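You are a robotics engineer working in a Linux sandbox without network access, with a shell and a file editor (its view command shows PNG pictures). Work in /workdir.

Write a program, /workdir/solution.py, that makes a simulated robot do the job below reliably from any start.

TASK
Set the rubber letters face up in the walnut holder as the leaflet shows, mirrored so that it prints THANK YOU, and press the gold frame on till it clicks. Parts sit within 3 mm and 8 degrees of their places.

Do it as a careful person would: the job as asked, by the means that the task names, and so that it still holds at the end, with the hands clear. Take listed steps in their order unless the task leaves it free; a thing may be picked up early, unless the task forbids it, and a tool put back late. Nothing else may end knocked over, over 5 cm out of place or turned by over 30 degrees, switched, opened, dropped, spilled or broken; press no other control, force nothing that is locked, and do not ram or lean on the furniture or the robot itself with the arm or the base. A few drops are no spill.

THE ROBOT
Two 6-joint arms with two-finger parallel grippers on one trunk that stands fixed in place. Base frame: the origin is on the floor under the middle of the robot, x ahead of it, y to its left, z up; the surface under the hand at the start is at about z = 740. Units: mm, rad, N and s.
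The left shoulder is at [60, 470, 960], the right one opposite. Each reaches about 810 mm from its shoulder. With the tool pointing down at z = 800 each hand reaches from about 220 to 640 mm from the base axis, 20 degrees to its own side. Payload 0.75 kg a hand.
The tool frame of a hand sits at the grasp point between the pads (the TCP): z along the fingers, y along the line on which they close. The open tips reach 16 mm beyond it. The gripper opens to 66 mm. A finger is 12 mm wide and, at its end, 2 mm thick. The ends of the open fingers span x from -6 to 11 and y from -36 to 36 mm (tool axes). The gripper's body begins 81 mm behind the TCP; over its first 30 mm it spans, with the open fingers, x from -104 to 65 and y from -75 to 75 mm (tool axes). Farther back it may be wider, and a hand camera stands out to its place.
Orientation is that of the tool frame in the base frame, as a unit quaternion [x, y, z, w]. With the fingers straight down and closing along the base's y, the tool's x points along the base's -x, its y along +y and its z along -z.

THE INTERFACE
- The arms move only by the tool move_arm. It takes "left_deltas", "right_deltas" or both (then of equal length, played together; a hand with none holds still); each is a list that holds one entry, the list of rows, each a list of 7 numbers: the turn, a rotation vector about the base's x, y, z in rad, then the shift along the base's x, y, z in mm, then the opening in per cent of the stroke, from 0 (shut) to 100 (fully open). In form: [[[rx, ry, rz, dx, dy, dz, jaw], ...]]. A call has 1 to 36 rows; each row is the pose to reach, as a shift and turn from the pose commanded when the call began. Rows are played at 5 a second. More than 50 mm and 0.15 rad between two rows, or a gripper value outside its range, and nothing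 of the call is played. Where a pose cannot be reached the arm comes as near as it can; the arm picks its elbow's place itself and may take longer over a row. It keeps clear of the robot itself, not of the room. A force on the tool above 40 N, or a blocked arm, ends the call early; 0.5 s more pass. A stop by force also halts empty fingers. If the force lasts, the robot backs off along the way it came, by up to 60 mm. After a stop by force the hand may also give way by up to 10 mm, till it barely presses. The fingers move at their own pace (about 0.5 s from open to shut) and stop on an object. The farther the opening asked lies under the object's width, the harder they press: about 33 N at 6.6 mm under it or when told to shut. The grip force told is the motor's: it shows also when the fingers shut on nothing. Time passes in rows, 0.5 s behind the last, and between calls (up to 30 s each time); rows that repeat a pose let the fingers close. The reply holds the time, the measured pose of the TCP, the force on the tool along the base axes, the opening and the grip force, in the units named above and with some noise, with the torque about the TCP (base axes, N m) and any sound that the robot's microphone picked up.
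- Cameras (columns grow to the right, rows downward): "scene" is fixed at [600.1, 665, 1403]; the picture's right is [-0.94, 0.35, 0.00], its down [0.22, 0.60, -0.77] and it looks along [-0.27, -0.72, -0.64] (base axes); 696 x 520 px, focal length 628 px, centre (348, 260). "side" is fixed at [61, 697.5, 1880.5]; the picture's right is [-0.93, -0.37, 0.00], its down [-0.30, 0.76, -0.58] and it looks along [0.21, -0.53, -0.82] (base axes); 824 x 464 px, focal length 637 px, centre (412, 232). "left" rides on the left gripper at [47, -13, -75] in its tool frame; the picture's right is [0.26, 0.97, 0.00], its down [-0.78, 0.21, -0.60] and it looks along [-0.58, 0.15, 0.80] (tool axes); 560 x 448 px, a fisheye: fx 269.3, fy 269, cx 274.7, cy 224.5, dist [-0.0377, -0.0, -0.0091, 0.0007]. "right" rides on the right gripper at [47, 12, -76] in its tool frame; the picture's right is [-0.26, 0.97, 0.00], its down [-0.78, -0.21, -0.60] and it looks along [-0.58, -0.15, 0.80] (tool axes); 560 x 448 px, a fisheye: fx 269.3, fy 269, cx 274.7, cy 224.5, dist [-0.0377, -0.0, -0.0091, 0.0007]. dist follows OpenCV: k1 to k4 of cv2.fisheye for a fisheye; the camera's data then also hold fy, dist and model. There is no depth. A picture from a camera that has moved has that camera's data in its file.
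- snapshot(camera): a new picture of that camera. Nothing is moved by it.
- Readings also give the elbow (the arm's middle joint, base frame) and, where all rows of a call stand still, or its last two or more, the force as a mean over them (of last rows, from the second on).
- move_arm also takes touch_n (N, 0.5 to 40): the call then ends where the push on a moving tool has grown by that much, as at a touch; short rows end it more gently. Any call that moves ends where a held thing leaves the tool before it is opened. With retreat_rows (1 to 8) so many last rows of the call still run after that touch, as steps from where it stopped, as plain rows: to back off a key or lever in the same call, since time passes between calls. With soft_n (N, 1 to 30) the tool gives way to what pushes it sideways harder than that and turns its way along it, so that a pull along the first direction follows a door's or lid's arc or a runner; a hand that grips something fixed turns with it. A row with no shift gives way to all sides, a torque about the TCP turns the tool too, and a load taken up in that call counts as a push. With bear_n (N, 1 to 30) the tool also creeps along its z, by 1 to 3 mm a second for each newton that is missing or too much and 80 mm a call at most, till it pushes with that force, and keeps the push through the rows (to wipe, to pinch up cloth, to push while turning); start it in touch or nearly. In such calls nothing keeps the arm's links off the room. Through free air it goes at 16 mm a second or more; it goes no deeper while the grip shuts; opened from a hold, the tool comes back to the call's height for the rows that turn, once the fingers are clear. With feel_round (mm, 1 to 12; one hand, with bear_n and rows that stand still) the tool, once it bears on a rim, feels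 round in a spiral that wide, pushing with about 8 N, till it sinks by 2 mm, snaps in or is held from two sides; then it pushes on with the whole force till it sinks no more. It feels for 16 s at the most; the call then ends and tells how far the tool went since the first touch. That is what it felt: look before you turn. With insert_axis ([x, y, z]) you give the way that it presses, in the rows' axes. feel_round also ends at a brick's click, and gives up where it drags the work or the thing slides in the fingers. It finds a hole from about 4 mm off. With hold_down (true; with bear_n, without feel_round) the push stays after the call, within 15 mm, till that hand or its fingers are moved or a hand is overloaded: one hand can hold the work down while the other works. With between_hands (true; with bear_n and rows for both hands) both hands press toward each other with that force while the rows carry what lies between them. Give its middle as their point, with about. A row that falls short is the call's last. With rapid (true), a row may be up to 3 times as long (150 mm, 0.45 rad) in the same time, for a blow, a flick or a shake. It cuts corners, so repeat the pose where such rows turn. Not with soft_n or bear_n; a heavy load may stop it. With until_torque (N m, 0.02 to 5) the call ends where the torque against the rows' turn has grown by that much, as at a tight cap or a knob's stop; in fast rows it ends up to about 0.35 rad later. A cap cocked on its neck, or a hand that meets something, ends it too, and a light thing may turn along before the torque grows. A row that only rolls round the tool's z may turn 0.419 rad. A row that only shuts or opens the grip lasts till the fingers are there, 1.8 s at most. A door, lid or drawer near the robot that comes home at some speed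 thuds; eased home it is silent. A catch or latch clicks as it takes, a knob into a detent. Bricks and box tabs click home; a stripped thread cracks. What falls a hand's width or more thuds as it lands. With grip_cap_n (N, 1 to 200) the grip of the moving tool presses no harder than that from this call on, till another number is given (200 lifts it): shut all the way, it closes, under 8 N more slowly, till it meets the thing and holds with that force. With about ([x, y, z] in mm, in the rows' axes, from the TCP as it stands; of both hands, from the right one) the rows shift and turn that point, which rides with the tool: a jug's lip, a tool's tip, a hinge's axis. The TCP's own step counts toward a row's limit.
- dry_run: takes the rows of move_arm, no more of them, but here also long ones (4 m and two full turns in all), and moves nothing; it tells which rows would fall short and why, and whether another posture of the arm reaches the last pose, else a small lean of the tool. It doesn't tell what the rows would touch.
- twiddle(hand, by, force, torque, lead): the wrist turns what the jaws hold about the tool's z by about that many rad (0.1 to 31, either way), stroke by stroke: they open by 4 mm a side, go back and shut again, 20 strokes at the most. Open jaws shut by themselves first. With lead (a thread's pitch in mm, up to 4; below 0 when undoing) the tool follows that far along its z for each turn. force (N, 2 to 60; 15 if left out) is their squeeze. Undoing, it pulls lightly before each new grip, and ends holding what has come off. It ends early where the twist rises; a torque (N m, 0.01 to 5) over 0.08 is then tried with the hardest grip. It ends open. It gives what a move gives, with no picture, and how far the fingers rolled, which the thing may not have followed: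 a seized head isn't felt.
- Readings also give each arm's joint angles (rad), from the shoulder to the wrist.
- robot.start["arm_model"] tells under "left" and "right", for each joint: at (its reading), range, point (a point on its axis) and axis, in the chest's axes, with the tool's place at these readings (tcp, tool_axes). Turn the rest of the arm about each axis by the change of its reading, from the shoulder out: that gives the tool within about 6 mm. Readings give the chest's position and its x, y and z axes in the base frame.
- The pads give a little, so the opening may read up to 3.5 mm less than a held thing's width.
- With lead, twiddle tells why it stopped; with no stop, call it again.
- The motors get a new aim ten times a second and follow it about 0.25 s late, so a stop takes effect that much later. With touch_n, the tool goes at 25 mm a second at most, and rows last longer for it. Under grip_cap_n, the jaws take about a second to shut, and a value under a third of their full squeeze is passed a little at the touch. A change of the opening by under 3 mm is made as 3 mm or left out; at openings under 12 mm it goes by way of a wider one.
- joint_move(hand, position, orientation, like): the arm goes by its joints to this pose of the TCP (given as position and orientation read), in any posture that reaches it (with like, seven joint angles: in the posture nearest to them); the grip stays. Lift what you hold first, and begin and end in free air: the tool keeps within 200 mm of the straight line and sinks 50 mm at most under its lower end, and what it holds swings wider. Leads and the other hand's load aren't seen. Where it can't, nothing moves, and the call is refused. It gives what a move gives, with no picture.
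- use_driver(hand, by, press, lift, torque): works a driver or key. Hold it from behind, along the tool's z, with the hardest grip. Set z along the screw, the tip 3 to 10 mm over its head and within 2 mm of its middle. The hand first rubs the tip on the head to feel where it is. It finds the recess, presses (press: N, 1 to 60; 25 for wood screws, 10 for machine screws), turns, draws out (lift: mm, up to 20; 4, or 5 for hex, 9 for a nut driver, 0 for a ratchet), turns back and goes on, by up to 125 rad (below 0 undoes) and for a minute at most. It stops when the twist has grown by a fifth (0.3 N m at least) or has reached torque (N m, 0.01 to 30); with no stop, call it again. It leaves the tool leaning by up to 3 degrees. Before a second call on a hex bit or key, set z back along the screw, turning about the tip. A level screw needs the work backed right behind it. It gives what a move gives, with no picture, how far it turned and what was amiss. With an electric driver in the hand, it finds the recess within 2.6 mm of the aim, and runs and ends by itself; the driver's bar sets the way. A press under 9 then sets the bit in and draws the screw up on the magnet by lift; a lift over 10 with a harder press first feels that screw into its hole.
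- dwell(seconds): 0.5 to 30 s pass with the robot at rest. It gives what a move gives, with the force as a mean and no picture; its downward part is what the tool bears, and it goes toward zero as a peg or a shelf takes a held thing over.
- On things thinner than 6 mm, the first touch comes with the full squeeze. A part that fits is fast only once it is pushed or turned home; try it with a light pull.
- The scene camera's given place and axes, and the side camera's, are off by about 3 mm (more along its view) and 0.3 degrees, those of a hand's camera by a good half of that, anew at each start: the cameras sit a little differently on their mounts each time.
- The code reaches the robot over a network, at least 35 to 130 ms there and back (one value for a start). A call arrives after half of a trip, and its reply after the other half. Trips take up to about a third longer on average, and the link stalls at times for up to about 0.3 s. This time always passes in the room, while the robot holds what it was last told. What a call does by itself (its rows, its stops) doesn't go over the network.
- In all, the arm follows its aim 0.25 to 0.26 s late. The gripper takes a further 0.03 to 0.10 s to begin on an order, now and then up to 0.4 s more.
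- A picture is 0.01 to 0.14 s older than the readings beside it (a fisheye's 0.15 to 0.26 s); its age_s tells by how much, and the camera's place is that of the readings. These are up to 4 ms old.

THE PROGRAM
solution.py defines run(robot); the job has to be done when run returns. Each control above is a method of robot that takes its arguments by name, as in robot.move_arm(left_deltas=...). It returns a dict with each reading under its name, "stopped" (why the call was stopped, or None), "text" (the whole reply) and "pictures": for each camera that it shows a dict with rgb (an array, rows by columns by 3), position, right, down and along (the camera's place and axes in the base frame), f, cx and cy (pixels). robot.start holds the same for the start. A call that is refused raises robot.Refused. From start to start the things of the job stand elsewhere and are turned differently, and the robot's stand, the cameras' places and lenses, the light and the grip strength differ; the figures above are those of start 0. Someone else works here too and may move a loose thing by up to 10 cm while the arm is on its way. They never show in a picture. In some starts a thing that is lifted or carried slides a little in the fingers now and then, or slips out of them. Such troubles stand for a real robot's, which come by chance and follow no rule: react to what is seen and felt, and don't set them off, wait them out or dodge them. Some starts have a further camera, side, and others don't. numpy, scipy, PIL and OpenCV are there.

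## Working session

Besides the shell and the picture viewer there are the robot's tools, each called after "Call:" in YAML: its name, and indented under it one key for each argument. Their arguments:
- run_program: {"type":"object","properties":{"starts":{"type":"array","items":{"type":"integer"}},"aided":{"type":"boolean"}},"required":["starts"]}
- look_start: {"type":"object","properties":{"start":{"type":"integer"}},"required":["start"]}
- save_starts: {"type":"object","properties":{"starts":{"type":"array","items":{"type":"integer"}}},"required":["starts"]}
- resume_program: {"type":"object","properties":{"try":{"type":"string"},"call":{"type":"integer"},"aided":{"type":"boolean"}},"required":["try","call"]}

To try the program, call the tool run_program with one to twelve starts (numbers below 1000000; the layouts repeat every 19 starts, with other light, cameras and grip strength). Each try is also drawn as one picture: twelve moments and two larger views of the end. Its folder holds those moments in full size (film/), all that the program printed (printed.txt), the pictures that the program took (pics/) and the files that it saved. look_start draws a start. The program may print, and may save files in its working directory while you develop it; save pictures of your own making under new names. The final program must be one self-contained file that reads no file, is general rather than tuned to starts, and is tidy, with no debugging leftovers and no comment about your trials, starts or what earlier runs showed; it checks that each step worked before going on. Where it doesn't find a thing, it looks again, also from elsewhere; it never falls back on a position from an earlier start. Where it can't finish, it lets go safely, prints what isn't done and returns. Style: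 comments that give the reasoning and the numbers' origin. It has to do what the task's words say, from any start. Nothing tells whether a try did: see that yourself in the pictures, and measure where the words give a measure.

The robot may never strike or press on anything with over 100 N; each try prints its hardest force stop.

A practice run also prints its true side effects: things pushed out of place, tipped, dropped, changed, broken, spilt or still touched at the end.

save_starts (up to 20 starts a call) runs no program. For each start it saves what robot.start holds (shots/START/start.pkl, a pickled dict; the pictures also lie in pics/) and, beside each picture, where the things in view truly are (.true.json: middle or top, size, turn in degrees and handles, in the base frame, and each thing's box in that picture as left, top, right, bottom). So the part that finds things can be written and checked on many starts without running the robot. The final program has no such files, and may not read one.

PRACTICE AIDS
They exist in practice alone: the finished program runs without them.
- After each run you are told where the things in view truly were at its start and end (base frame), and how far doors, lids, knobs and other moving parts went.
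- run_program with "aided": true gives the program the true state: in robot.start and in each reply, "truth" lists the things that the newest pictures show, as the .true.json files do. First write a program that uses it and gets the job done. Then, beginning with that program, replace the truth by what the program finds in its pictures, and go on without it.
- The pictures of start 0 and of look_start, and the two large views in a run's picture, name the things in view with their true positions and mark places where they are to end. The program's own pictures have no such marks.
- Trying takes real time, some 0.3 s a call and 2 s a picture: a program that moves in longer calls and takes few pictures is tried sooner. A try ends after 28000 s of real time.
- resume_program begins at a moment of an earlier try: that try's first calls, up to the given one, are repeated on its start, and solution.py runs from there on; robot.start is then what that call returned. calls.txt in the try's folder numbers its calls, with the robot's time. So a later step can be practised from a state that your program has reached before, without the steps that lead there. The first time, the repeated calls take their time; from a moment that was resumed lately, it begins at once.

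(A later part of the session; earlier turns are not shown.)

View /workdir/runs/003_start12/film.png

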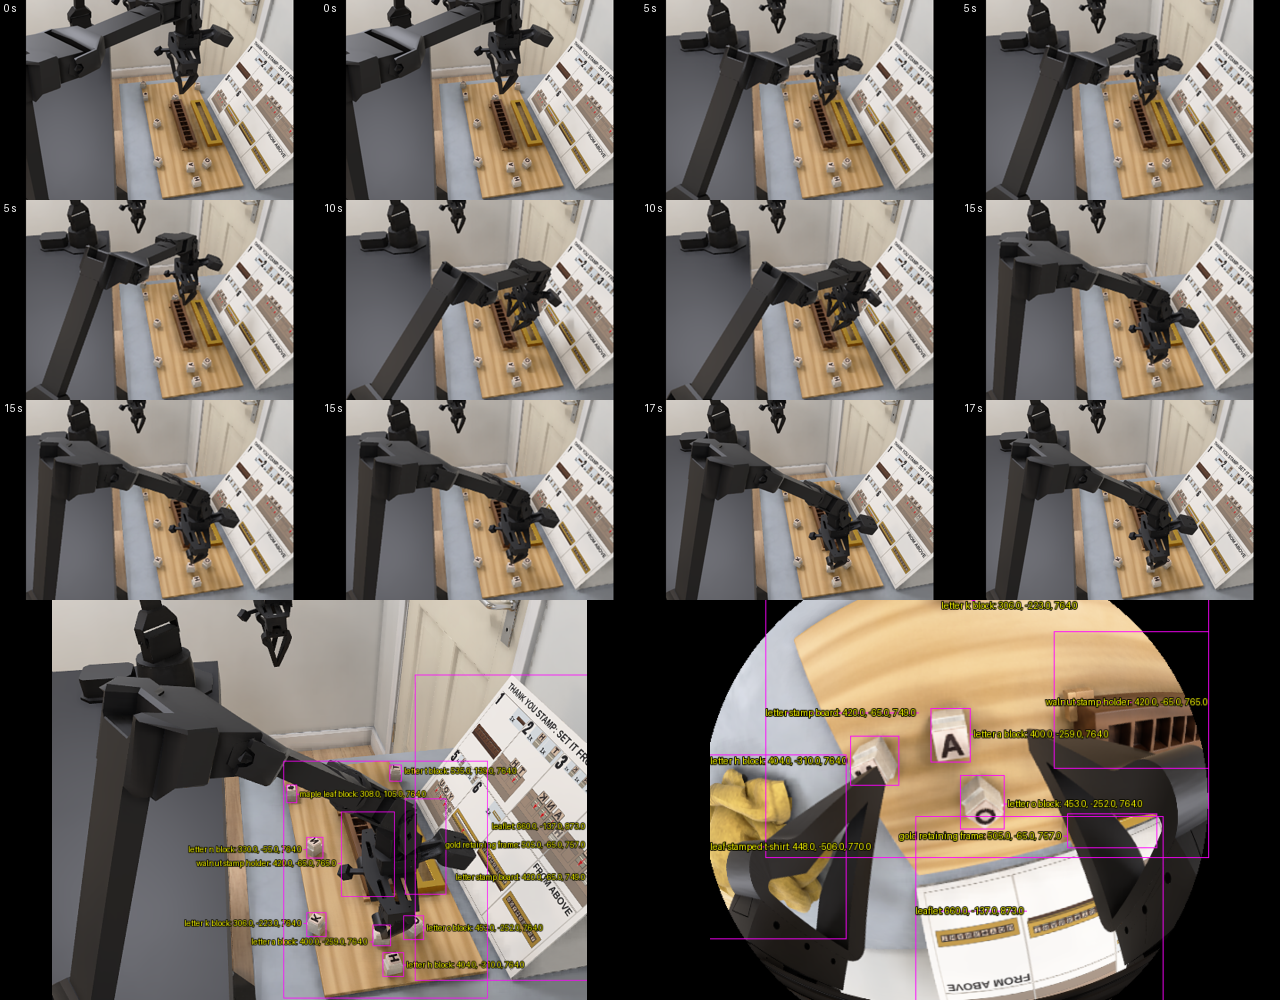

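```bash
cd /workdir/runs/003_start12; python3 -c "
import cv2,numpy as np,glob
f=sorted(glob.glob('pics/0[0-9][0-9]_right.png'))[1:]
ims=[cv2.imread(x)[::-1,::-1] for x in f]
cv2.imwrite('/tmp/t.png',np.vstack([np.hstack(ims[k:k+3]) for k in (0,3,6)]))
cv2.imwrite('/tmp/u.png',cv2.resize(ims[4],None,fx=3,fy=3,interpolation=cv2.INTER_CUBIC))
"
```

```text
(no output)
```

View /tmp/t.png

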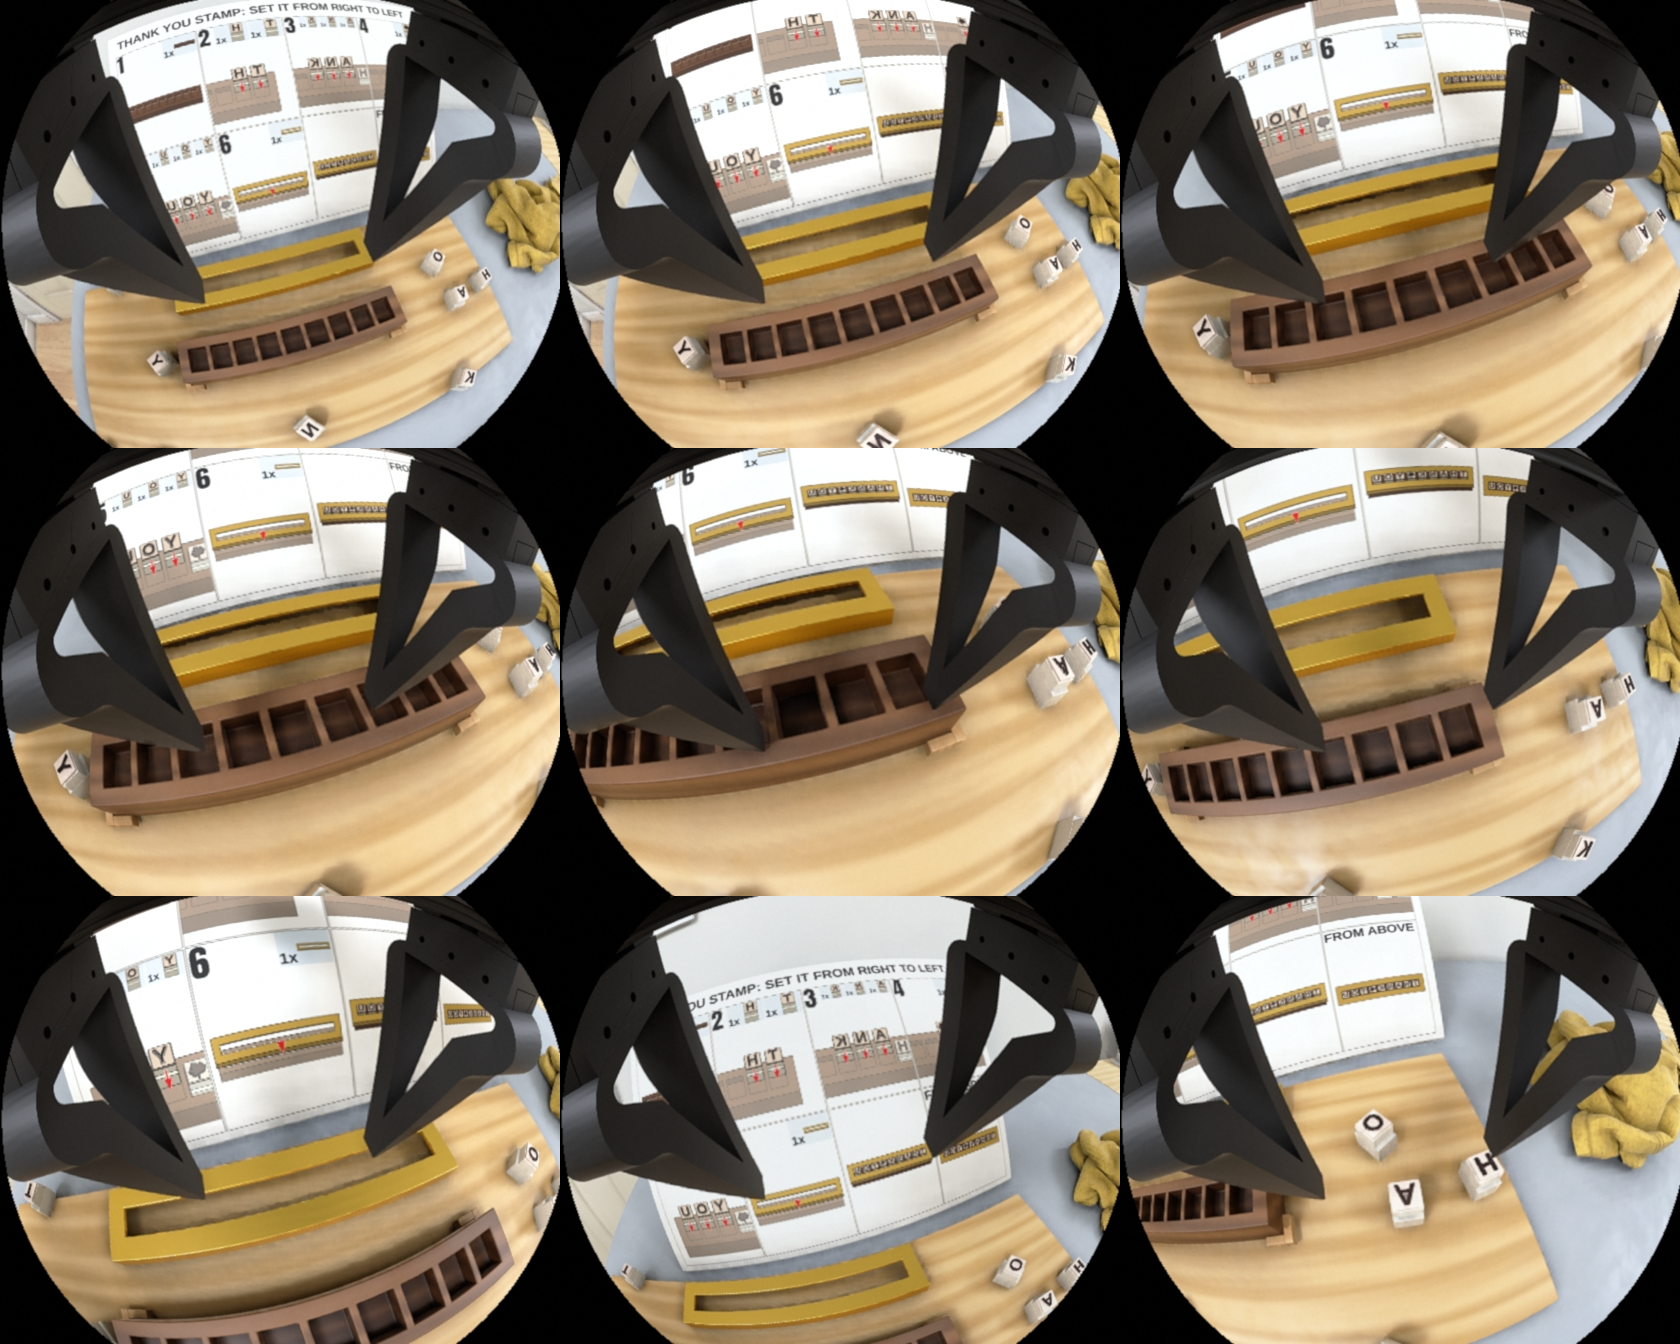

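View /tmp/u.png

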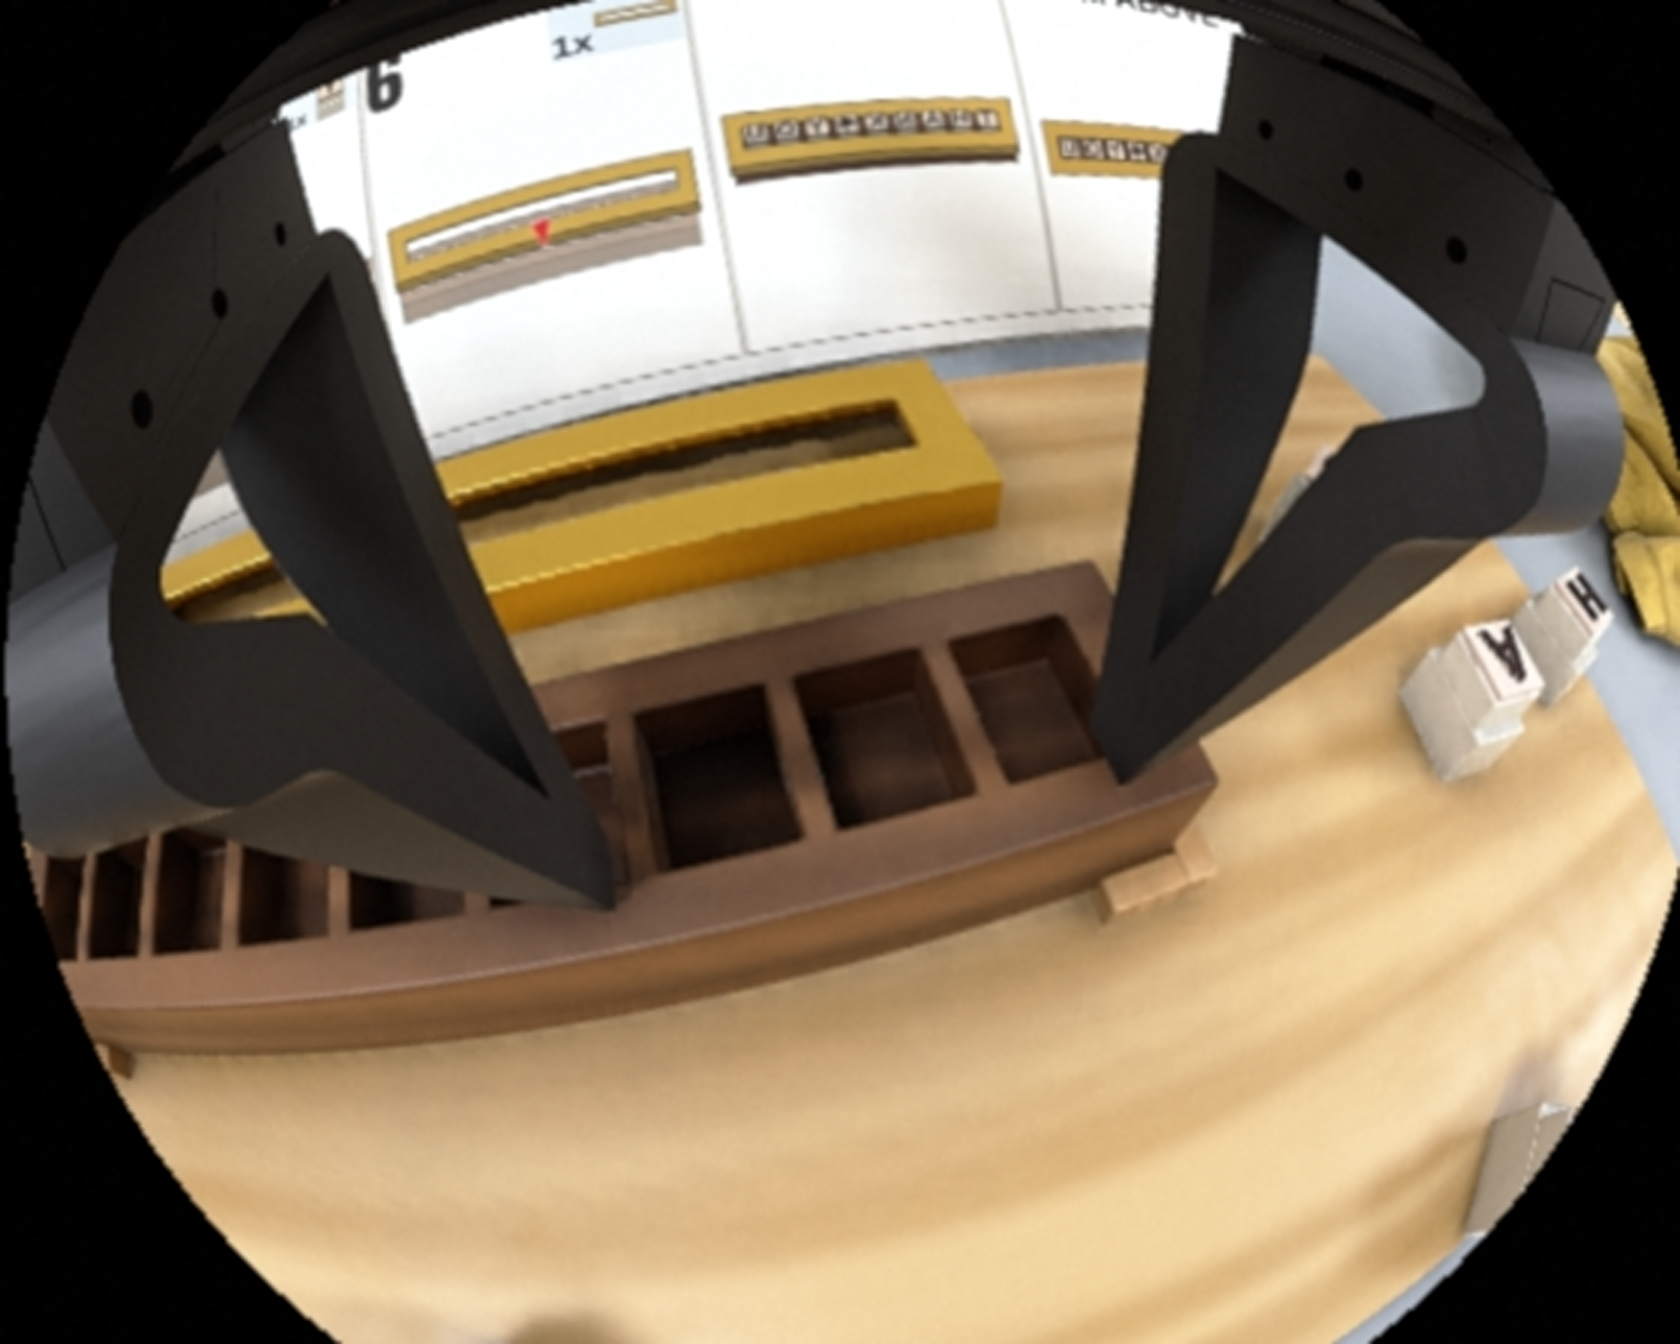

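```bash
cd /workdir/dev; cat > k0.py <<'EOF'
import numpy as np,pickle
from scipy.spatial.transform import Rotation as Rot
np.set_printoptions(precision=4,suppress=True,linewidth=160)
s=pickle.load(open('../shots/12/start.pkl','rb'))
L=pickle.load(open('../runs/003_start12/log.pkl','rb'))
def fk(m,q):
    R=np.eye(3);t=np.zeros(3)
    for j in range(7):
        a=np.array(m['axis'][j]);p=np.array(m['point'][j])
        if not a.any(): continue
        Rj=Rot.from_rotvec(a/np.linalg.norm(a)*(q[j]-m['at'][j])).as_matrix()
        t=t+R@(p-Rj@p);R=R@Rj
    return R@np.array(m['tcp'])+t+[0,0,960], R@np.array(m['tool_axes']).T
for o in L:
    if 'time' in o:
        q=o['right_joint angles'];p,R=fk(s['arm_model']['right'],q)
        Rm=Rot.from_quat(o['right_orientation']).as_matrix()
        print(q,p-o['right_position'],np.degrees(Rot.from_matrix(R@Rm.T).as_rotvec()))
        last=o
    else:
        c=o['pictures']['right']; Rm=Rot.from_quat(last['right_orientation']).as_matrix()
        print('   cam',Rm.T@(c['position']-last['right_position']),Rm.T@c['right'],Rm.T@c['along'],c['age_s'],o['taken'])
for i in range(19):
    s=pickle.load(open(f'../shots/{i}/start.pkl','rb'))
    out=[]
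    for h in ['left','right']:
        m=s['arm_model'][h]
        p,R=fk(m,[0,0,0,np.pi/2,0,np.pi/2,0])
        c=s['pictures'][h]; Rm=Rot.from_quat(s[h+'_orientation']).as_matrix()
        out+=[p.round(1),np.degrees(Rot.from_matrix(R).as_euler('xyz')).round(1),(Rm.T@(c['position']-s[h+'_position'])).round(1),(Rm.T@c['along']).round(3)]
    print(i,*out,c['f'],c['cx'],c['cy'],c['dist'][0])
EOF
python3 k0.py
```

```text
[0.724, 0.188, 0.0, 1.396, 0.003, 1.567, 0.717] [-0.1045 -0.122   0.5241] [ 0.0043 -0.0977  0.0141]
[0.845, 0.695, 0.0, 0.88, 0.0, 1.564, 0.841] [-0.0431 -0.1474 -0.084 ] [-0.0028  0.0875 -0.0419]
   cam [ 46.851   12.3383 -75.1638] [-0.2569  0.9664 -0.002 ] [-0.5762 -0.1514  0.8032] 0.209 
[0.845, 0.728, 0.0, 1.04, 0.0, 1.363, 0.843] [-0.0103 -0.3447 -0.0421] [-0.0036  0.0126 -0.0427]
   cam [ 46.877   12.0939 -75.0835] [-0.2554  0.9668 -0.0013] [-0.5772 -0.1514  0.8026] 0.224 
[0.845, 0.787, 0.0, 1.108, 0.0, 1.236, 0.843] [0.1106 0.0296 0.4581] [-0.0036  0.0126 -0.0431]
   cam [ 46.8762  12.0947 -75.1835] [-0.2558  0.9667 -0.0004] [-0.5766 -0.1522  0.8028] 0.215 
[0.845, 0.81, 0.0, 1.133, 0.0, 1.189, 0.843] [ 0.1625 -0.2261  0.0235] [-0.0464  0.0506 -0.0432]
   cam [ 46.4772  11.9931 -75.0811] [-0.2557  0.9667 -0.0005] [-0.5767 -0.1521  0.8027] 0.198 
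[0.763, 0.695, 0.0, 1.428, 0.0, 1.047, 0.763] [-0.3427 -0.0412 -0.2172] [ 0.0224 -0.0122  0.0714]
   cam [ 46.8343  11.6986 -75.1286] [-0.2553  0.9669 -0.0026] [-0.5772 -0.1502  0.8027] 0.213 
[0.651, 0.89, 0.0, 0.965, 0.202, 1.567, 0.625] [-0.0909 -0.5745 -0.2869] [-0.0988  0.078  -0.1017]
   cam [ 46.7393  12.1051 -75.2386] [-0.2571  0.9664 -0.0016] [-0.576  -0.1518  0.8033] 0.217 
[0.74, 1.091, 0.0, 0.532, 0.003, 1.52, 0.744] [0.2678 0.0024 0.2068] [-0.0417 -0.0968  0.0636]
   cam [ 46.4736  12.2721 -74.7902] [-0.2548  0.967  -0.0017] [-0.5774 -0.1508  0.8025] 0.207 
[0.789, 0.489, 0.0, 1.358, -0.349, 1.037, 0.922] [ 0.0847 -0.0866 -0.1681] [-0.0087  0.0223 -0.0038]
   cam [ 47.1396  11.9224 -75.0022] [-0.2559  0.9667 -0.0019] [-0.5766 -0.1511  0.8028] 0.221 
[0.555, 0.347, 0.0, 1.866, 0.002, 0.942, 0.552] [0.0933 0.217  0.4817] [ 0.0204 -0.1438  0.0605]
   cam [ 46.9572  11.8469 -75.2224] [-0.2558  0.9667 -0.0016] [-0.5775 -0.1515  0.8022] 0.2 
[0.552, 0.396, 0.0, 1.897, 0.003, 0.836, 0.548] [0.1554 0.1279 0.0007] [-0.0849 -0.019   0.07  ]
   cam [ 46.7482  12.3518 -75.3515] [-0.2556  0.9669 -0.0004] [-0.5772 -0.1523  0.8023] 0.226 
0 [ 419.7  470.1 1060.3] [-180.    0. -180.] [ 47.3 -12.1 -75.9] [-0.576  0.152  0.803] [ 419.7 -470.  1060.2] [180.   0. 180.] [ 46.9  11.9 -75.2] [-0.576 -0.154  0.803] 269.3 274.7 224.5 -0.0377
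1 [ 419.6  470.  1060.3] [-180.     0.1 -180. ] [ 47.8 -13.6 -76.1] [-0.575  0.154  0.803] [ 419.7 -470.  1060.3] [-180.     0.   179.9] [ 46.7  12.6 -75.1] [-0.576 -0.153  0.803] 269.3 274.7 224.5 -0.0377
2 [ 419.7  470.1 1060.4] [ 180.     0.1 -180. ] [ 47.1 -13.2 -75.7] [-0.575  0.154  0.803] [ 419.7 -470.  1060.2] [-180.    0.  180.] [ 47.   12.9 -75.2] [-0.577 -0.154  0.802] 269.3 274.7 224.5 -0.0377
3 [ 419.7  469.9 1060.2] [-180.    0. -180.] [ 47.6 -12.9 -75.7] [-0.575  0.152  0.804] [ 419.6 -469.9 1060.3] [180.    0.  179.9] [ 46.8  12.6 -75. ] [-0.575 -0.153  0.804] 269.3 274.7 224.5 -0.0377
4 [ 419.6  470.  1060.2] [-180.    0. -180.] [ 46.9 -12.2 -75.8] [-0.575  0.154  0.803] [ 419.6 -470.  1060.2] [-180.    0.  180.] [ 47.3  11.9 -75.1] [-0.576 -0.15   0.804] 269.3 274.7 224.5 -0.0377
5 [ 419.6  470.1 1060.3] [-180.     0.  -179.9] [ 47.7 -12.1 -75.8] [-0.575  0.154  0.803] [ 419.7 -470.  1060.3] [180.   0. 180.] [ 46.7  12.  -75.2] [-0.575 -0.151  0.804] 269.3 274.7 224.5 -0.0377
6 [ 419.6  470.  1060.3] [ 180.    0. -180.] [ 47.  -12.9 -75.6] [-0.575  0.153  0.803] [ 419.6 -470.  1060.3] [180.    0.1 179.9] [ 47.3  12.8 -75.2] [-0.576 -0.153  0.803] 269.3 274.7 224.5 -0.0377
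7 [ 419.6  470.  1060.2] [-180.    0. -180.] [ 46.3 -12.  -76.3] [-0.576  0.155  0.802] [ 419.6 -470.1 1060.3] [-180.    0.  180.] [ 47.8  12.4 -75.1] [-0.577 -0.152  0.802] 269.3 274.7 224.5 -0.0377
8 [ 419.6  470.  1060.3] [-180.    0. -180.] [ 47.6 -12.1 -75.9] [-0.577  0.152  0.802] [ 419.6 -470.  1060.2] [180.   0. 180.] [ 46.8  12.1 -75.3] [-0.576 -0.154  0.803] 269.3 274.7 224.5 -0.0377
9 [ 419.7  470.  1060.2] [ 180.    0. -180.] [ 47.8 -12.6 -75.9] [-0.576  0.154  0.803] [ 419.6 -470.  1060.2] [180.   0. 180.] [ 46.8  12.5 -75.3] [-0.579 -0.153  0.801] 269.3 274.7 224.5 -0.0377
10 [ 419.7  470.  1060.3] [ 180.     0.1 -179.9] [ 47.9 -12.7 -76.1] [-0.578  0.154  0.802] [ 419.6 -470.  1060.3] [180.   0. 180.] [ 46.9  12.5 -75.1] [-0.578 -0.153  0.802] 269.3 274.7 224.5 -0.0377
11 [ 419.6  469.9 1060.2] [-180.    0. -180.] [ 47.5 -12.5 -76. ] [-0.575  0.153  0.804] [ 419.6 -470.  1060.2] [180.   0. 180.] [ 46.9  12.6 -75.2] [-0.577 -0.154  0.802] 269.3 274.7 224.5 -0.0377
12 [ 419.7  470.  1060.2] [ 180.    0. -180.] [ 47.7 -12.1 -75.9] [-0.578  0.154  0.802] [ 419.6 -470.  1060.3] [180.   0. 180.] [ 46.7  12.2 -75.2] [-0.577 -0.152  0.802] 269.3 274.7 224.5 -0.0377
13 [ 419.6  470.  1060.3] [-180.    0. -180.] [ 47.7 -12.4 -76. ] [-0.578  0.154  0.801] [ 419.6 -470.  1060.3] [180.    0.1 180. ] [ 46.5  12.5 -75.5] [-0.577 -0.153  0.802] 269.3 274.7 224.5 -0.0377
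14 [ 419.6  470.  1060.3] [ 180.    0. -180.] [ 47.6 -11.6 -75.6] [-0.577  0.153  0.802] [ 419.6 -470.  1060.3] [-180.     0.1  180. ] [ 47.3  12.3 -75. ] [-0.576 -0.154  0.803] 269.3 274.7 224.5 -0.0377
15 [ 419.6  470.  1060.3] [ 180.    0. -180.] [ 47.  -11.8 -76.1] [-0.576  0.153  0.803] [ 419.6 -470.  1060.2] [-180.    0.  180.] [ 47.5  12.1 -75.2] [-0.575 -0.154  0.803] 269.3 274.7 224.5 -0.0377
16 [ 419.6  470.  1060.3] [-180.    0. -180.] [ 46.2 -12.5 -76. ] [-0.578  0.153  0.802] [ 419.7 -470.  1060.3] [-180.    0.  180.] [ 47.6  12.6 -75.2] [-0.578 -0.154  0.801] 269.3 274.7 224.5 -0.0377
17 [ 419.7  470.  1060.2] [-180.    0. -180.] [ 46.3 -12.4 -76. ] [-0.574  0.152  0.805] [ 419.6 -470.  1060.2] [-180.     0.   179.9] [ 47.6  12.3 -75.1] [-0.576 -0.153  0.803] 269.3 274.7 224.5 -0.0377
18 [ 419.7  470.  1060.3] [-180.     0.1 -179.9] [ 46.8 -12.1 -75.8] [-0.577  0.152  0.802] [ 419.6 -470.  1060.2] [180.   0. 180.] [ 47.3  12.3 -75.2] [-0.576 -0.153  0.803] 269.3 274.7 224.5 -0.0377
```

```bash
cd /workdir/dev; cat > base0.py <<'EOF'
import numpy as np, pickle, time, cv2
from scipy.spatial.transform import Rotation as Rot
np.set_printoptions(precision=3,suppress=True,linewidth=170)
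DOWN=np.diag([-1.,1,-1])
def rx(a): c,s=np.cos(a),np.sin(a); return np.array([[1,0,0],[0,c,-s],[0,s,c]])
def ry(a): c,s=np.cos(a),np.sin(a); return np.array([[c,0,s],[0,1,0],[-s,0,c]])
def rz(a): c,s=np.cos(a),np.sin(a); return np.array([[c,-s,0],[s,c,0],[0,0,1]])
def pose(R,p):
    T=np.eye(4);T[:3,:3]=R;T[:3,3]=p;return T
def inv(T): return pose(T[:3,:3].T,-T[:3,:3].T@T[:3,3])
def rv(R): return Rot.from_matrix(R).as_rotvec()
def rot(v): return Rot.from_rotvec(v).as_matrix()
def xf(T,P): return P@T[:3,:3].T+T[:3,3]
D=np.pi/180
SH={'left':np.array([60,470,960.]),'right':np.array([60,-470,960.])}
SG={'left':np.array([-1,1,1,-1,1,-1.]),'right':np.ones(6)}
UP=np.array([59.6,0,300]);FORE=300.;HAND=199.7
def qread(o,h): return np.delete(np.array(o[h+'_joint angles']),2)*SG[h]
def Tread(o,h): return pose(Rot.from_quat(o[h+'_orientation']).as_matrix(),o[h+'_position'])
def chain(h,q):
    R1=rz(q[0]);R2=R1@ry(q[1]);R3=R2@ry(q[2]);R4=R3@rz(q[3]);R5=R4@ry(q[4]);R6=R5@rz(q[5])
    s=SH[h];e=s+R2@UP;w=e+R3[:,2]*FORE;t=w+R6[:,2]*HAND
    return pose(R6,t),np.array([s,s,e,w,w,t]),np.array([R1[:,2],R2[:,1],R3[:,1],R4[:,2],R5[:,1],R6[:,2]])
def fk(h,q): return chain(h,q)[0]
def ik(h,T):
    w=T[:3,3]-T[:3,2]*HAND-SH[h]
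    a=np.hypot(UP[0],UP[2]);off=np.arctan2(UP[0],UP[2]);d=np.linalg.norm(w)
    c=(d*d-a*a-FORE**2)/(2*a*FORE)
    if abs(c)>1: return None
    b=np.arccos(c)
    q1=np.arctan2(w[1],w[0]);q2=np.arctan2(np.hypot(w[0],w[1]),w[2])-np.arctan2(FORE*np.sin(b),a+FORE*np.cos(b))-off;q3=b+off
    M=(rz(q1)@ry(q2+q3)).T@T[:3,:3]
    return np.array([q1,q2,q3,np.arctan2(M[1,2],M[0,2]),np.arccos(np.clip(M[2,2],-1,1)),np.arctan2(M[2,1],-M[2,0])])
class Cam:
    def __init__(s,c):
        s.T=pose(Rot.from_matrix(np.array([c['right'],c['down'],c['along']]).T).as_matrix(),c['position'])
        s.f=np.array([c['f'],c.get('fy',c['f'])]);s.c=np.array([c['cx'],c['cy']]);s.k=c.get('dist');s.rgb=c.get('rgb')
    def proj(s,P,T=None):
        T=s.T if T is None else T
        X=(P-T[:3,3])@T[:3,:3]
        return s.pc(X)
    def pc(s,X):
        if s.k is None: return X[...,:2]/X[...,2:]*s.f+s.c
        r=np.hypot(X[...,0],X[...,1])+1e-9;th=np.arctan2(r,X[...,2]);t2=th*th;k=s.k
        d=th*(1+t2*(k[0]+t2*(k[1]+t2*(k[2]+t2*k[3]))))
        return X[...,:2]*(d/r)[...,None]*s.f+s.c
    def rays(s,uv):
        x=(np.asarray(uv,float)-s.c)/s.f
        if s.k is None:
            v=np.concatenate([x,np.ones_like(x[...,:1])],-1);return v/np.linalg.norm(v,axis=-1,keepdims=True)
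        d=np.linalg.norm(x,axis=-1)+1e-9;th=d.copy();k=s.k
        for _ in range(12):
            t2=th*th;th=d/(1+t2*(k[0]+t2*(k[1]+t2*(k[2]+t2*k[3]))))
        return np.concatenate([x*(np.sin(th)/d)[...,None],np.cos(th)[...,None]],-1)
class Arm0:
    def __init__(s,robot,h,log):
        s.r=robot;s.h=h;s.T=Tread(robot.start,h);s.q=ik(h,s.T);s.jaw=100;s.log=log
    def goq(s,q,jaw=None,hold=1,nmin=1,**kw):
        jaw=s.jaw if jaw is None else jaw
        n=nmin
        while True:
            Ts=[fk(s.h,s.q+(q-s.q)*k/n) for k in range(n+1)]
            if all(np.linalg.norm(a[:3,3]-b[:3,3])<48 and np.linalg.norm(rv(a[:3,:3]@b[:3,:3].T))<0.145 for a,b in zip(Ts,Ts[1:])):break
            n+=1
        Ts=Ts[1:]+[Ts[-1]]*hold
        while Ts:
            o=s.rows(Ts[:18],jaw,**kw);Ts=Ts[18:]
        s.q=q.copy()
        return o
    def rows(s,Ts,jaw,**kw):
        rows=[[float(x) for x in [*rv(T[:3,:3]@s.T[:3,:3].T),*(T[:3,3]-s.T[:3,3]),jaw]] for T in Ts]
        o=s.r.move_arm(**{s.h+'_deltas':[rows]},**kw)
        s.T=Ts[-1];s.jaw=jaw;s.o=o
        s.log.append(('move',s.h,Ts,o))
        if o['stopped']: print('STOP',o['text'])
        return o
    def go(s,T,**kw): return s.goq(ik(s.h,T),**kw)
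    def snap(s,cam=None):
        o=s.r.snapshot(camera=cam or s.h);s.log.append(('snap',cam or s.h,o['pictures'][cam or s.h],s.o,o.get('truth')));return o
EOF
cat > ../solution.py <<'EOF'
import sys; sys.path.insert(0,'/workdir/dev')
from base0 import *
def run(robot):
    log=[]; rng=np.random.default_rng(int(robot.start['left_position'][0]*10))
    H=[t for t in robot.start['truth'] if 'holder' in t['name']][0]['centre']
    A={h:Arm0(robot,h,log) for h in ('left','right')}
    park={h:pose(DOWN,[300,330*s,1020]) for h,s in (('left',1),('right',-1))}
    for h in A: A[h].go(park[h])
    t0=time.time()
    for h in A:
        a=A[h]; cam=Cam(robot.start['pictures'][h]); M=inv(Tread(robot.start,h))@cam.T
        n=0
        while n<22:
            p=np.array([rng.uniform(280,H[0]+30),H[1]+rng.uniform(-200,200),rng.uniform(850,930)])
            yaw=rng.uniform(-np.pi,np.pi); tilt=rng.choice([0,0,1])*rng.uniform(-0.7,0.7)
            T=pose(rz(yaw)@DOWN@ry(tilt),p); q=ik(h,T)
            if q is None or q[2]<0.5 or abs(q[5])>2.9 or q[4]>2.1 or q[4]<0.4 or abs(q[3])>1.2 or q[1]>1.15: continue
            if abs(q[5]-a.q[5])>2.5: continue
            if min(fk(h,a.q+(q-a.q)*k)[2,3] for k in np.linspace(0,1,10))<835: continue
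            uv=cam.proj(np.array([[H[0],H[1]+d,780] for d in np.linspace(-100,100,9)]),T@M)
            ok=(uv[:,1]>25)&(uv[:,0]>70)&(uv[:,0]<490)&((uv[:,1]<170)|((abs(uv[:,0]-275)<80)&(uv[:,1]<400)))
            if ok.sum()<7: continue
            a.goq(q,hold=2); a.snap(); n+=1
        a.go(park[h])
    print(time.time()-t0)
    pickle.dump((robot.start,log),open('log.pkl','wb'))
EOF
```

```text
(no output)
```

Call:
run_program:
  starts: [12,7,17,2]
  aided: true

```text
start 12: the program ran to its end; ended at 142 s after 94 calls; force stops 0; side effects: none; picture: runs/004_start12/film.png
truly, at the start (base frame, mm): letter t block middle [535.0, 139.0, 764.0], turned 72.0 degrees; letter h block middle [404.0, -310.0, 764.0], turned 95.0 degrees; letter a block middle [400.0, -259.0, 764.0], turned 83.0 degrees; letter n block middle [330.0, -55.0, 764.0], turned -55.0 degrees; letter k block middle [306.0, -223.0, 764.0], turned -130.0 degrees; maple leaf block middle [308.0, 105.0, 764.0], turned 176.0 degrees; letter y block middle [424.0, 74.0, 764.0], turned -147.0 degrees; letter o block middle [453.0, -252.0, 764.0], turned -58.0 degrees; letter u block middle [308.0, 187.0, 764.0], turned 61.0 degrees; gold retaining frame middle [505.0, -65.0, 757.0], turned -90.0 degrees; walnut stamp holder middle [420.0, -65.0, 765.0], turned -90.0 degrees; letter stamp board middle [420.0, -65.0, 749.0], turned -90.0 degrees; leaflet middle [660.0, -137.0, 873.0], turned -88.0 degrees; leaf-stamped t-shirt middle [448.0, -506.0, 770.0], its own corners (two of the hem, then the upper outer ends) [[467.0, -458.0, 742.0], [462.0, -523.0, 741.0], [465.0, -590.0, 741.0], [409.0, -444.0, 741.0]], the middle of its top edge [437.0, -559.0, 767.0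], 21% lying open
truly, at the end (base frame, mm): letter t block middle [535.0, 139.0, 764.0], turned 72.0 degrees; letter h block middle [404.0, -310.0, 764.0], turned 95.0 degrees; letter a block middle [400.0, -259.0, 764.0], turned 83.0 degrees; letter n block middle [330.0, -55.0, 764.0], turned -55.0 degrees; letter k block middle [306.0, -223.0, 764.0], turned -130.0 degrees; maple leaf block middle [308.0, 105.0, 764.0], turned 176.0 degrees; letter y block middle [424.0, 74.0, 764.0], turned -147.0 degrees; letter o block middle [453.0, -252.0, 764.0], turned -58.0 degrees; letter u block middle [308.0, 187.0, 764.0], turned 61.0 degrees; gold retaining frame middle [505.0, -65.0, 757.0], turned -90.0 degrees; leaf-stamped t-shirt middle [448.0, -506.0, 770.0], its own corners (two of the hem, then the upper outer ends) [[467.0, -458.0, 742.0], [462.0, -523.0, 741.0], [465.0, -590.0, 741.0], [409.0, -444.0, 741.0]], the middle of its top edge [437.0, -559.0, 767.0], 21% lying open; walnut stamp holder middle [420.0, -65.0, 765.0], turned -90.0 degrees; letter stamp board middle [420.0, -65.0, 749.0], turned -90.0 degrees; leaflet middle [660.0, -137.0, 873.0], turned -88.0 degrees
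150.71910738945007

start 7: the program ran to its end; ended at 139 s after 98 calls; force stops 0; side effects: none; picture: runs/004_start7/film.png
truly, at the start (base frame, mm): letter t block middle [486.0, 266.0, 764.0], turned 25.0 degrees; letter h block middle [470.0, -142.0, 764.0], turned -21.0 degrees; letter a block middle [449.0, -271.0, 749.0], turned -149.0 degrees; letter n block middle [332.0, 287.0, 764.0], turned 103.0 degrees; letter k block middle [287.0, -221.0, 764.0], turned 132.0 degrees; maple leaf block middle [269.0, 302.0, 764.0], turned -54.0 degrees; letter y block middle [291.0, 149.0, 764.0], turned -179.0 degrees; letter o block middle [348.0, -170.0, 764.0], turned -154.0 degrees; letter u block middle [407.0, 257.0, 764.0], turned 144.0 degrees; gold retaining frame middle [455.0, 35.0, 757.0], turned -90.0 degrees; walnut stamp holder middle [370.0, 35.0, 765.0], turned -90.0 degrees; leaflet middle [623.0, -37.0, 873.0], turned -84.0 degrees; letter stamp board middle [370.0, 35.0, 749.0], turned -90.0 degrees; leaf-stamped t-shirt middle [398.0, -406.0, 770.0], its own corners (two of the hem, then the upper outer ends) [[417.0, -358.0, 742.0], [412.0, -423.0, 741.0], [415.0, -490.0, 741.0], [359.0, -344.0, 741.0]], the middle of its top edge [387.0, -459.0, 767.0], 21% lying open
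truly, at the end (base frame, mm): letter t block middle [486.0, 266.0, 764.0], turned 25.0 degrees; letter h block middle [470.0, -142.0, 764.0], turned -21.0 degrees; letter a block middle [449.0, -271.0, 749.0], turned -149.0 degrees; letter n block middle [332.0, 287.0, 764.0], turned 103.0 degrees; letter k block middle [287.0, -221.0, 764.0], turned 132.0 degrees; maple leaf block middle [269.0, 302.0, 764.0], turned -54.0 degrees; letter y block middle [291.0, 149.0, 764.0], turned -179.0 degrees; letter o block middle [348.0, -170.0, 764.0], turned -154.0 degrees; letter u block middle [407.0, 257.0, 764.0], turned 144.0 degrees; gold retaining frame middle [455.0, 35.0, 757.0], turned -90.0 degrees; leaf-stamped t-shirt middle [398.0, -406.0, 770.0], its own corners (two of the hem, then the upper outer ends) [[417.0, -358.0, 742.0], [412.0, -423.0, 741.0], [415.0, -490.0, 741.0], [359.0, -344.0, 741.0]], the middle of its top edge [387.0, -459.0, 767.0], 21% lying open; walnut stamp holder middle [370.0, 35.0, 765.0], turned -90.0 degrees; letter stamp board middle [370.0, 35.0, 749.0], turned -90.0 degrees
150.76573085784912

start 17: the program ran to its end; ended at 132 s after 98 calls; force stops 0; side effects: none; picture: runs/004_start17/film.png
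truly, at the start (base frame, mm): letter t block middle [352.0, 248.0, 764.0], turned 31.0 degrees; letter h block middle [517.0, -158.0, 764.0], turned -105.0 degrees; letter a block middle [553.0, -298.0, 759.0], turned 32.0 degrees; letter n block middle [326.0, 82.0, 749.0], turned -174.0 degrees; letter k block middle [579.0, -250.0, 764.0], turned -99.0 degrees; maple leaf block middle [588.0, 222.0, 764.0], turned 141.0 degrees; letter y block middle [387.0, 170.0, 764.0], turned 110.0 degrees; letter o block middle [371.0, -151.0, 764.0], turned -39.0 degrees; letter u block middle [539.0, 193.0, 764.0], turned 85.0 degrees; gold retaining frame middle [555.0, -15.0, 757.0], turned -90.0 degrees; walnut stamp holder middle [470.0, -15.0, 765.0], turned -90.0 degrees; letter stamp board middle [470.0, -15.0, 749.0], turned -90.0 degrees; leaf-stamped t-shirt middle [498.0, -456.0, 770.0], its own corners (two of the hem, then the upper outer ends) [[517.0, -408.0, 742.0], [512.0, -473.0, 741.0], [515.0, -540.0, 741.0], [459.0, -394.0, 741.0]], the middle of its top edge [487.0, -509.0, 767.0], 21% lying open
truly, at the end (base frame, mm): letter t block middle [352.0, 248.0, 764.0], turned 31.0 degrees; letter h block middle [517.0, -158.0, 764.0], turned -105.0 degrees; letter a block middle [553.0, -298.0, 759.0], turned 32.0 degrees; letter n block middle [326.0, 82.0, 749.0], turned -174.0 degrees; letter k block middle [579.0, -250.0, 764.0], turned -99.0 degrees; maple leaf block middle [588.0, 222.0, 764.0], turned 141.0 degrees; letter y block middle [387.0, 170.0, 764.0], turned 110.0 degrees; letter o block middle [371.0, -151.0, 764.0], turned -39.0 degrees; letter u block middle [539.0, 193.0, 764.0], turned 85.0 degrees; gold retaining frame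 middle [555.0, -15.0, 757.0], turned -90.0 degrees; leaf-stamped t-shirt middle [498.0, -456.0, 770.0], its own corners (two of the hem, then the upper outer ends) [[517.0, -408.0, 742.0], [512.0, -473.0, 741.0], [515.0, -540.0, 741.0], [459.0, -394.0, 741.0]], the middle of its top edge [487.0, -509.0, 767.0], 21% lying open; walnut stamp holder middle [470.0, -15.0, 765.0], turned -90.0 degrees; letter stamp board middle [470.0, -15.0, 749.0], turned -90.0 degrees
144.59739923477173

start 2: the program ran to its end; ended at 154 s after 101 calls; force stops 0; side effects: none; picture: runs/004_start2/film.png
truly, at the start (base frame, mm): letter t block middle [287.0, 121.0, 759.0], turned 120.0 degrees; letter h block middle [467.0, -343.0, 764.0], turned -114.0 degrees; letter a block middle [427.0, -363.0, 764.0], turned 26.0 degrees; letter n block middle [478.0, 25.0, 764.0], turned 91.0 degrees; letter k block middle [452.0, -285.0, 764.0], turned -154.0 degrees; maple leaf block middle [328.0, -206.0, 764.0], turned 50.0 degrees; letter y block middle [401.0, 64.0, 764.0], turned 75.0 degrees; letter o block middle [278.0, -277.0, 749.0], turned 110.0 degrees; letter u block middle [357.0, 112.0, 764.0], turned 70.0 degrees; gold retaining frame middle [505.0, -115.0, 757.0], turned -90.0 degrees; walnut stamp holder middle [420.0, -115.0, 765.0], turned -90.0 degrees; letter stamp board middle [420.0, -115.0, 749.0], turned -90.0 degrees; leaflet middle [669.0, -90.0, 873.0], turned -93.0 degrees
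truly, at the end (base frame, mm): letter t block middle [287.0, 121.0, 759.0], turned 120.0 degrees; letter h block middle [467.0, -343.0, 764.0], turned -114.0 degrees; letter a block middle [427.0, -363.0, 764.0], turned 26.0 degrees; letter n block middle [478.0, 25.0, 764.0], turned 91.0 degrees; letter k block middle [452.0, -285.0, 764.0], turned -154.0 degrees; maple leaf block middle [328.0, -206.0, 764.0], turned 50.0 degrees; letter y block middle [401.0, 64.0, 764.0], turned 75.0 degrees; letter o block middle [278.0, -277.0, 749.0], turned 110.0 degrees; letter u block middle [357.0, 112.0, 764.0], turned 70.0 degrees; gold retaining frame middle [505.0, -115.0, 757.0], turned -90.0 degrees; walnut stamp holder middle [420.0, -115.0, 765.0], turned -90.0 degrees; letter stamp board middle [420.0, -115.0, 749.0], turned -90.0 degrees; leaf-stamped t-shirt middle [448.0, -556.0, 770.0], its own corners (two of the hem, then the upper outer ends) [[467.0, -508.0, 742.0], [462.0, -573.0, 741.0], [465.0, -640.0, 741.0], [409.0, -494.0, 741.0]], the middle of its top edge [437.0, -609.0, 767.0], 21% lying open
163.33410024642944
```

```bash
ls /workdir/runs; du -sh /workdir/runs/*; df -h /workdir
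```

```text
002_start12
003_start12
004_start12
004_start17
004_start2
004_start7
1.7M	/workdir/runs/002_start12
16M	/workdir/runs/003_start12
55M	/workdir/runs/004_start12
57M	/workdir/runs/004_start17
57M	/workdir/runs/004_start2
58M	/workdir/runs/004_start7
Filesystem      Size  Used Avail Use% Mounted on
/dev/vda        252G  1.7G   80G   3% /
```

```bash
cd /workdir/dev; cat > f0.py <<'EOF'
from base0 import *
for st in (12,7,17,2):
    S,log=pickle.load(open(f'../runs/004_start{st}/log.pkl','rb'))
    for h in ('left','right'):
        E=[];Dr=[];Q=[];prev=ik(h,Tread(S,h))
        for e in log:
            if e[0]=='move' and e[1]==h:
                qs=[ik(h,T) for T in e[2]]
                qc=qs[-1]; qm=qread(e[3],h)
                if len(qs)>2 and np.allclose(qs[-1],qs[-2]):
                    E.append(qm-qc);Dr.append(qc-prev);Q.append(qc)
                prev=qc
        E=np.array(E)*1000;Dr=np.array(Dr);Q=np.array(Q)
        print(st,h)
        for j in range(6):
            p=Dr[:,j]>0.06;n=Dr[:,j]<-0.06
            print('   ',j,'pos %.1f+-%.1f neg %.1f+-%.1f'%(E[p,j].mean(),E[p,j].std(),E[n,j].mean(),E[n,j].std()), (E[p,j].round().astype(int),E[n,j].round().astype(int)) if st==12 else '')
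EOF
python3 f0.py
```

```text
12 left
    0 pos 5.2+-2.9 neg 7.8+-5.7 (array([10,  5,  3,  2,  5,  5,  5,  0,  9,  8]), array([16, -1,  6, 11,  4,  9,  1, 14, 15,  3]))
    1 pos -5.3+-12.4 neg 20.8+-14.2 (array([ -8,  12,   9,  -9, -13,   2,  -6, -29]), array([ 2, 27, 14, 22, 23,  6, 46, 19, 36, 36, -1]))
    2 pos 0.3+-21.6 neg 6.9+-22.7 (array([-14, -24,  13,  11,  13,  50, -26,  10, -13, -21,  16, -14]), array([  5, -28, -21,   7,   9,   3,  36, -11,   4,  17,  56]))
    3 pos -13.8+-10.1 neg -14.1+-6.1 (array([-24, -18, -23,  -4,   1, -24,  -4]), array([-16, -21,  -3, -17, -16, -19,  -7]))
    4 pos 17.5+-21.9 neg 15.1+-25.5 (array([ 52,  44,   8,  25,  30,  21, -12,  10, -28,  25,  18]), array([ 20,  18,  57, -10,  35,  -6, -27,  43,   7,  40, -10]))
    5 pos 8.7+-7.6 neg 18.8+-13.1 (array([11, 13, -7, 10, -4, 15, 11,  4,  5, 19, 15, 13]), array([30, 13, 24, 18, 23, 12,  6, -1, 53, 10, 23, 14]))
12 right
    0 pos -4.1+-5.2 neg 3.7+-4.3 (array([-10,   4,  -8,  -6,  -9,   2,  -2]), array([ 1, 12,  3,  0, -2,  4,  6,  6]))
    1 pos -8.8+-13.0 neg 25.3+-12.6 (array([ -7, -18,  -7,  19,  12, -17,  -5, -17, -13, -17, -27]), array([ 7, 26, 48, 28, 28, 28, 31,  6]))
    2 pos -14.2+-16.7 neg 14.7+-22.8 (array([-16,   1, -29, -33, -27, -44,   6,  -6,  13, -12, -11]), array([ 13,  34,   7, -39, -13,  24,  12,  28,  23,  24,  49]))
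    3 pos -2.1+-12.7 neg 13.8+-12.2 (array([ -2, -16,  12,  12, -17]), array([28, 23, -3,  7]))
    4 pos 4.9+-25.6 neg 24.1+-22.4 (array([ 53,  40,  -5,   6, -13,  -8, -11, -24]), array([18,  0, 50, 44, 58, 52, -6, 22, -4, 19, 11]))
    5 pos -6.1+-9.5 neg -0.3+-12.0 (array([  6,  -8, -29, -16, -13,  -4,   3,  -1,  -3,   0,  -2]), array([ -1,  -5,  13,  -9,   4,  12,  25, -16,   5, -14,  -4, -17,   4]))
7 left
    0 pos -3.6+-6.3 neg 3.9+-4.8 
    1 pos -12.8+-11.2 neg 25.6+-10.8 
    2 pos -6.7+-9.6 neg 24.1+-21.2 
    3 pos -15.0+-2.1 neg 20.5+-1.8 
    4 pos -0.3+-19.4 neg 9.2+-8.9 
    5 pos -1.4+-11.3 neg 7.1+-11.1 
7 right
    0 pos -6.3+-6.0 neg -0.5+-4.7 
    1 pos 7.5+-24.7 neg 28.3+-18.0 
    2 pos -23.1+-21.2 neg -33.6+-47.5 
    3 pos 14.7+-15.1 neg 7.0+-13.8 
    4 pos 42.5+-31.7 neg 33.4+-23.9 
    5 pos -15.2+-15.3 neg -0.2+-8.8 
17 left
    0 pos 3.4+-3.4 neg 7.0+-3.8 
    1 pos -7.6+-15.8 neg 25.2+-10.0 
    2 pos -9.1+-10.4 neg 10.5+-28.2 
    3 pos -18.6+-3.1 neg -15.8+-8.5 
    4 pos 13.2+-26.4 neg 10.4+-13.7 
    5 pos 6.5+-11.2 neg 13.1+-10.2 
17 right
    0 pos -5.5+-4.5 neg -1.6+-4.7 
    1 pos 8.2+-23.5 neg 29.7+-13.6 
    2 pos -11.6+-19.8 neg -20.0+-42.6 
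    3 pos 8.0+-11.9 neg 23.6+-2.9 
    4 pos 24.2+-35.1 neg 19.8+-19.6 
    5 pos -10.2+-8.7 neg -10.2+-10.7 
2 left
    0 pos 3.3+-3.5 neg 3.3+-4.3 
    1 pos 4.6+-7.8 neg 33.6+-16.2 
    2 pos -32.7+-20.9 neg -6.2+-16.2 
    3 pos -18.7+-13.0 neg -11.0+-10.8 
    4 pos 23.3+-17.9 neg 44.0+-24.3 
    5 pos 7.2+-10.8 neg 15.3+-11.0 
2 right
    0 pos -2.4+-6.7 neg 2.5+-5.8 
    1 pos -7.4+-8.6 neg 18.6+-9.0 
    2 pos -1.3+-10.1 neg 16.6+-14.4 
    3 pos -3.1+-14.6 neg 9.3+-15.1 
    4 pos 3.9+-13.8 neg 6.2+-13.5 
    5 pos -1.6+-7.0 neg -3.7+-10.0 
```

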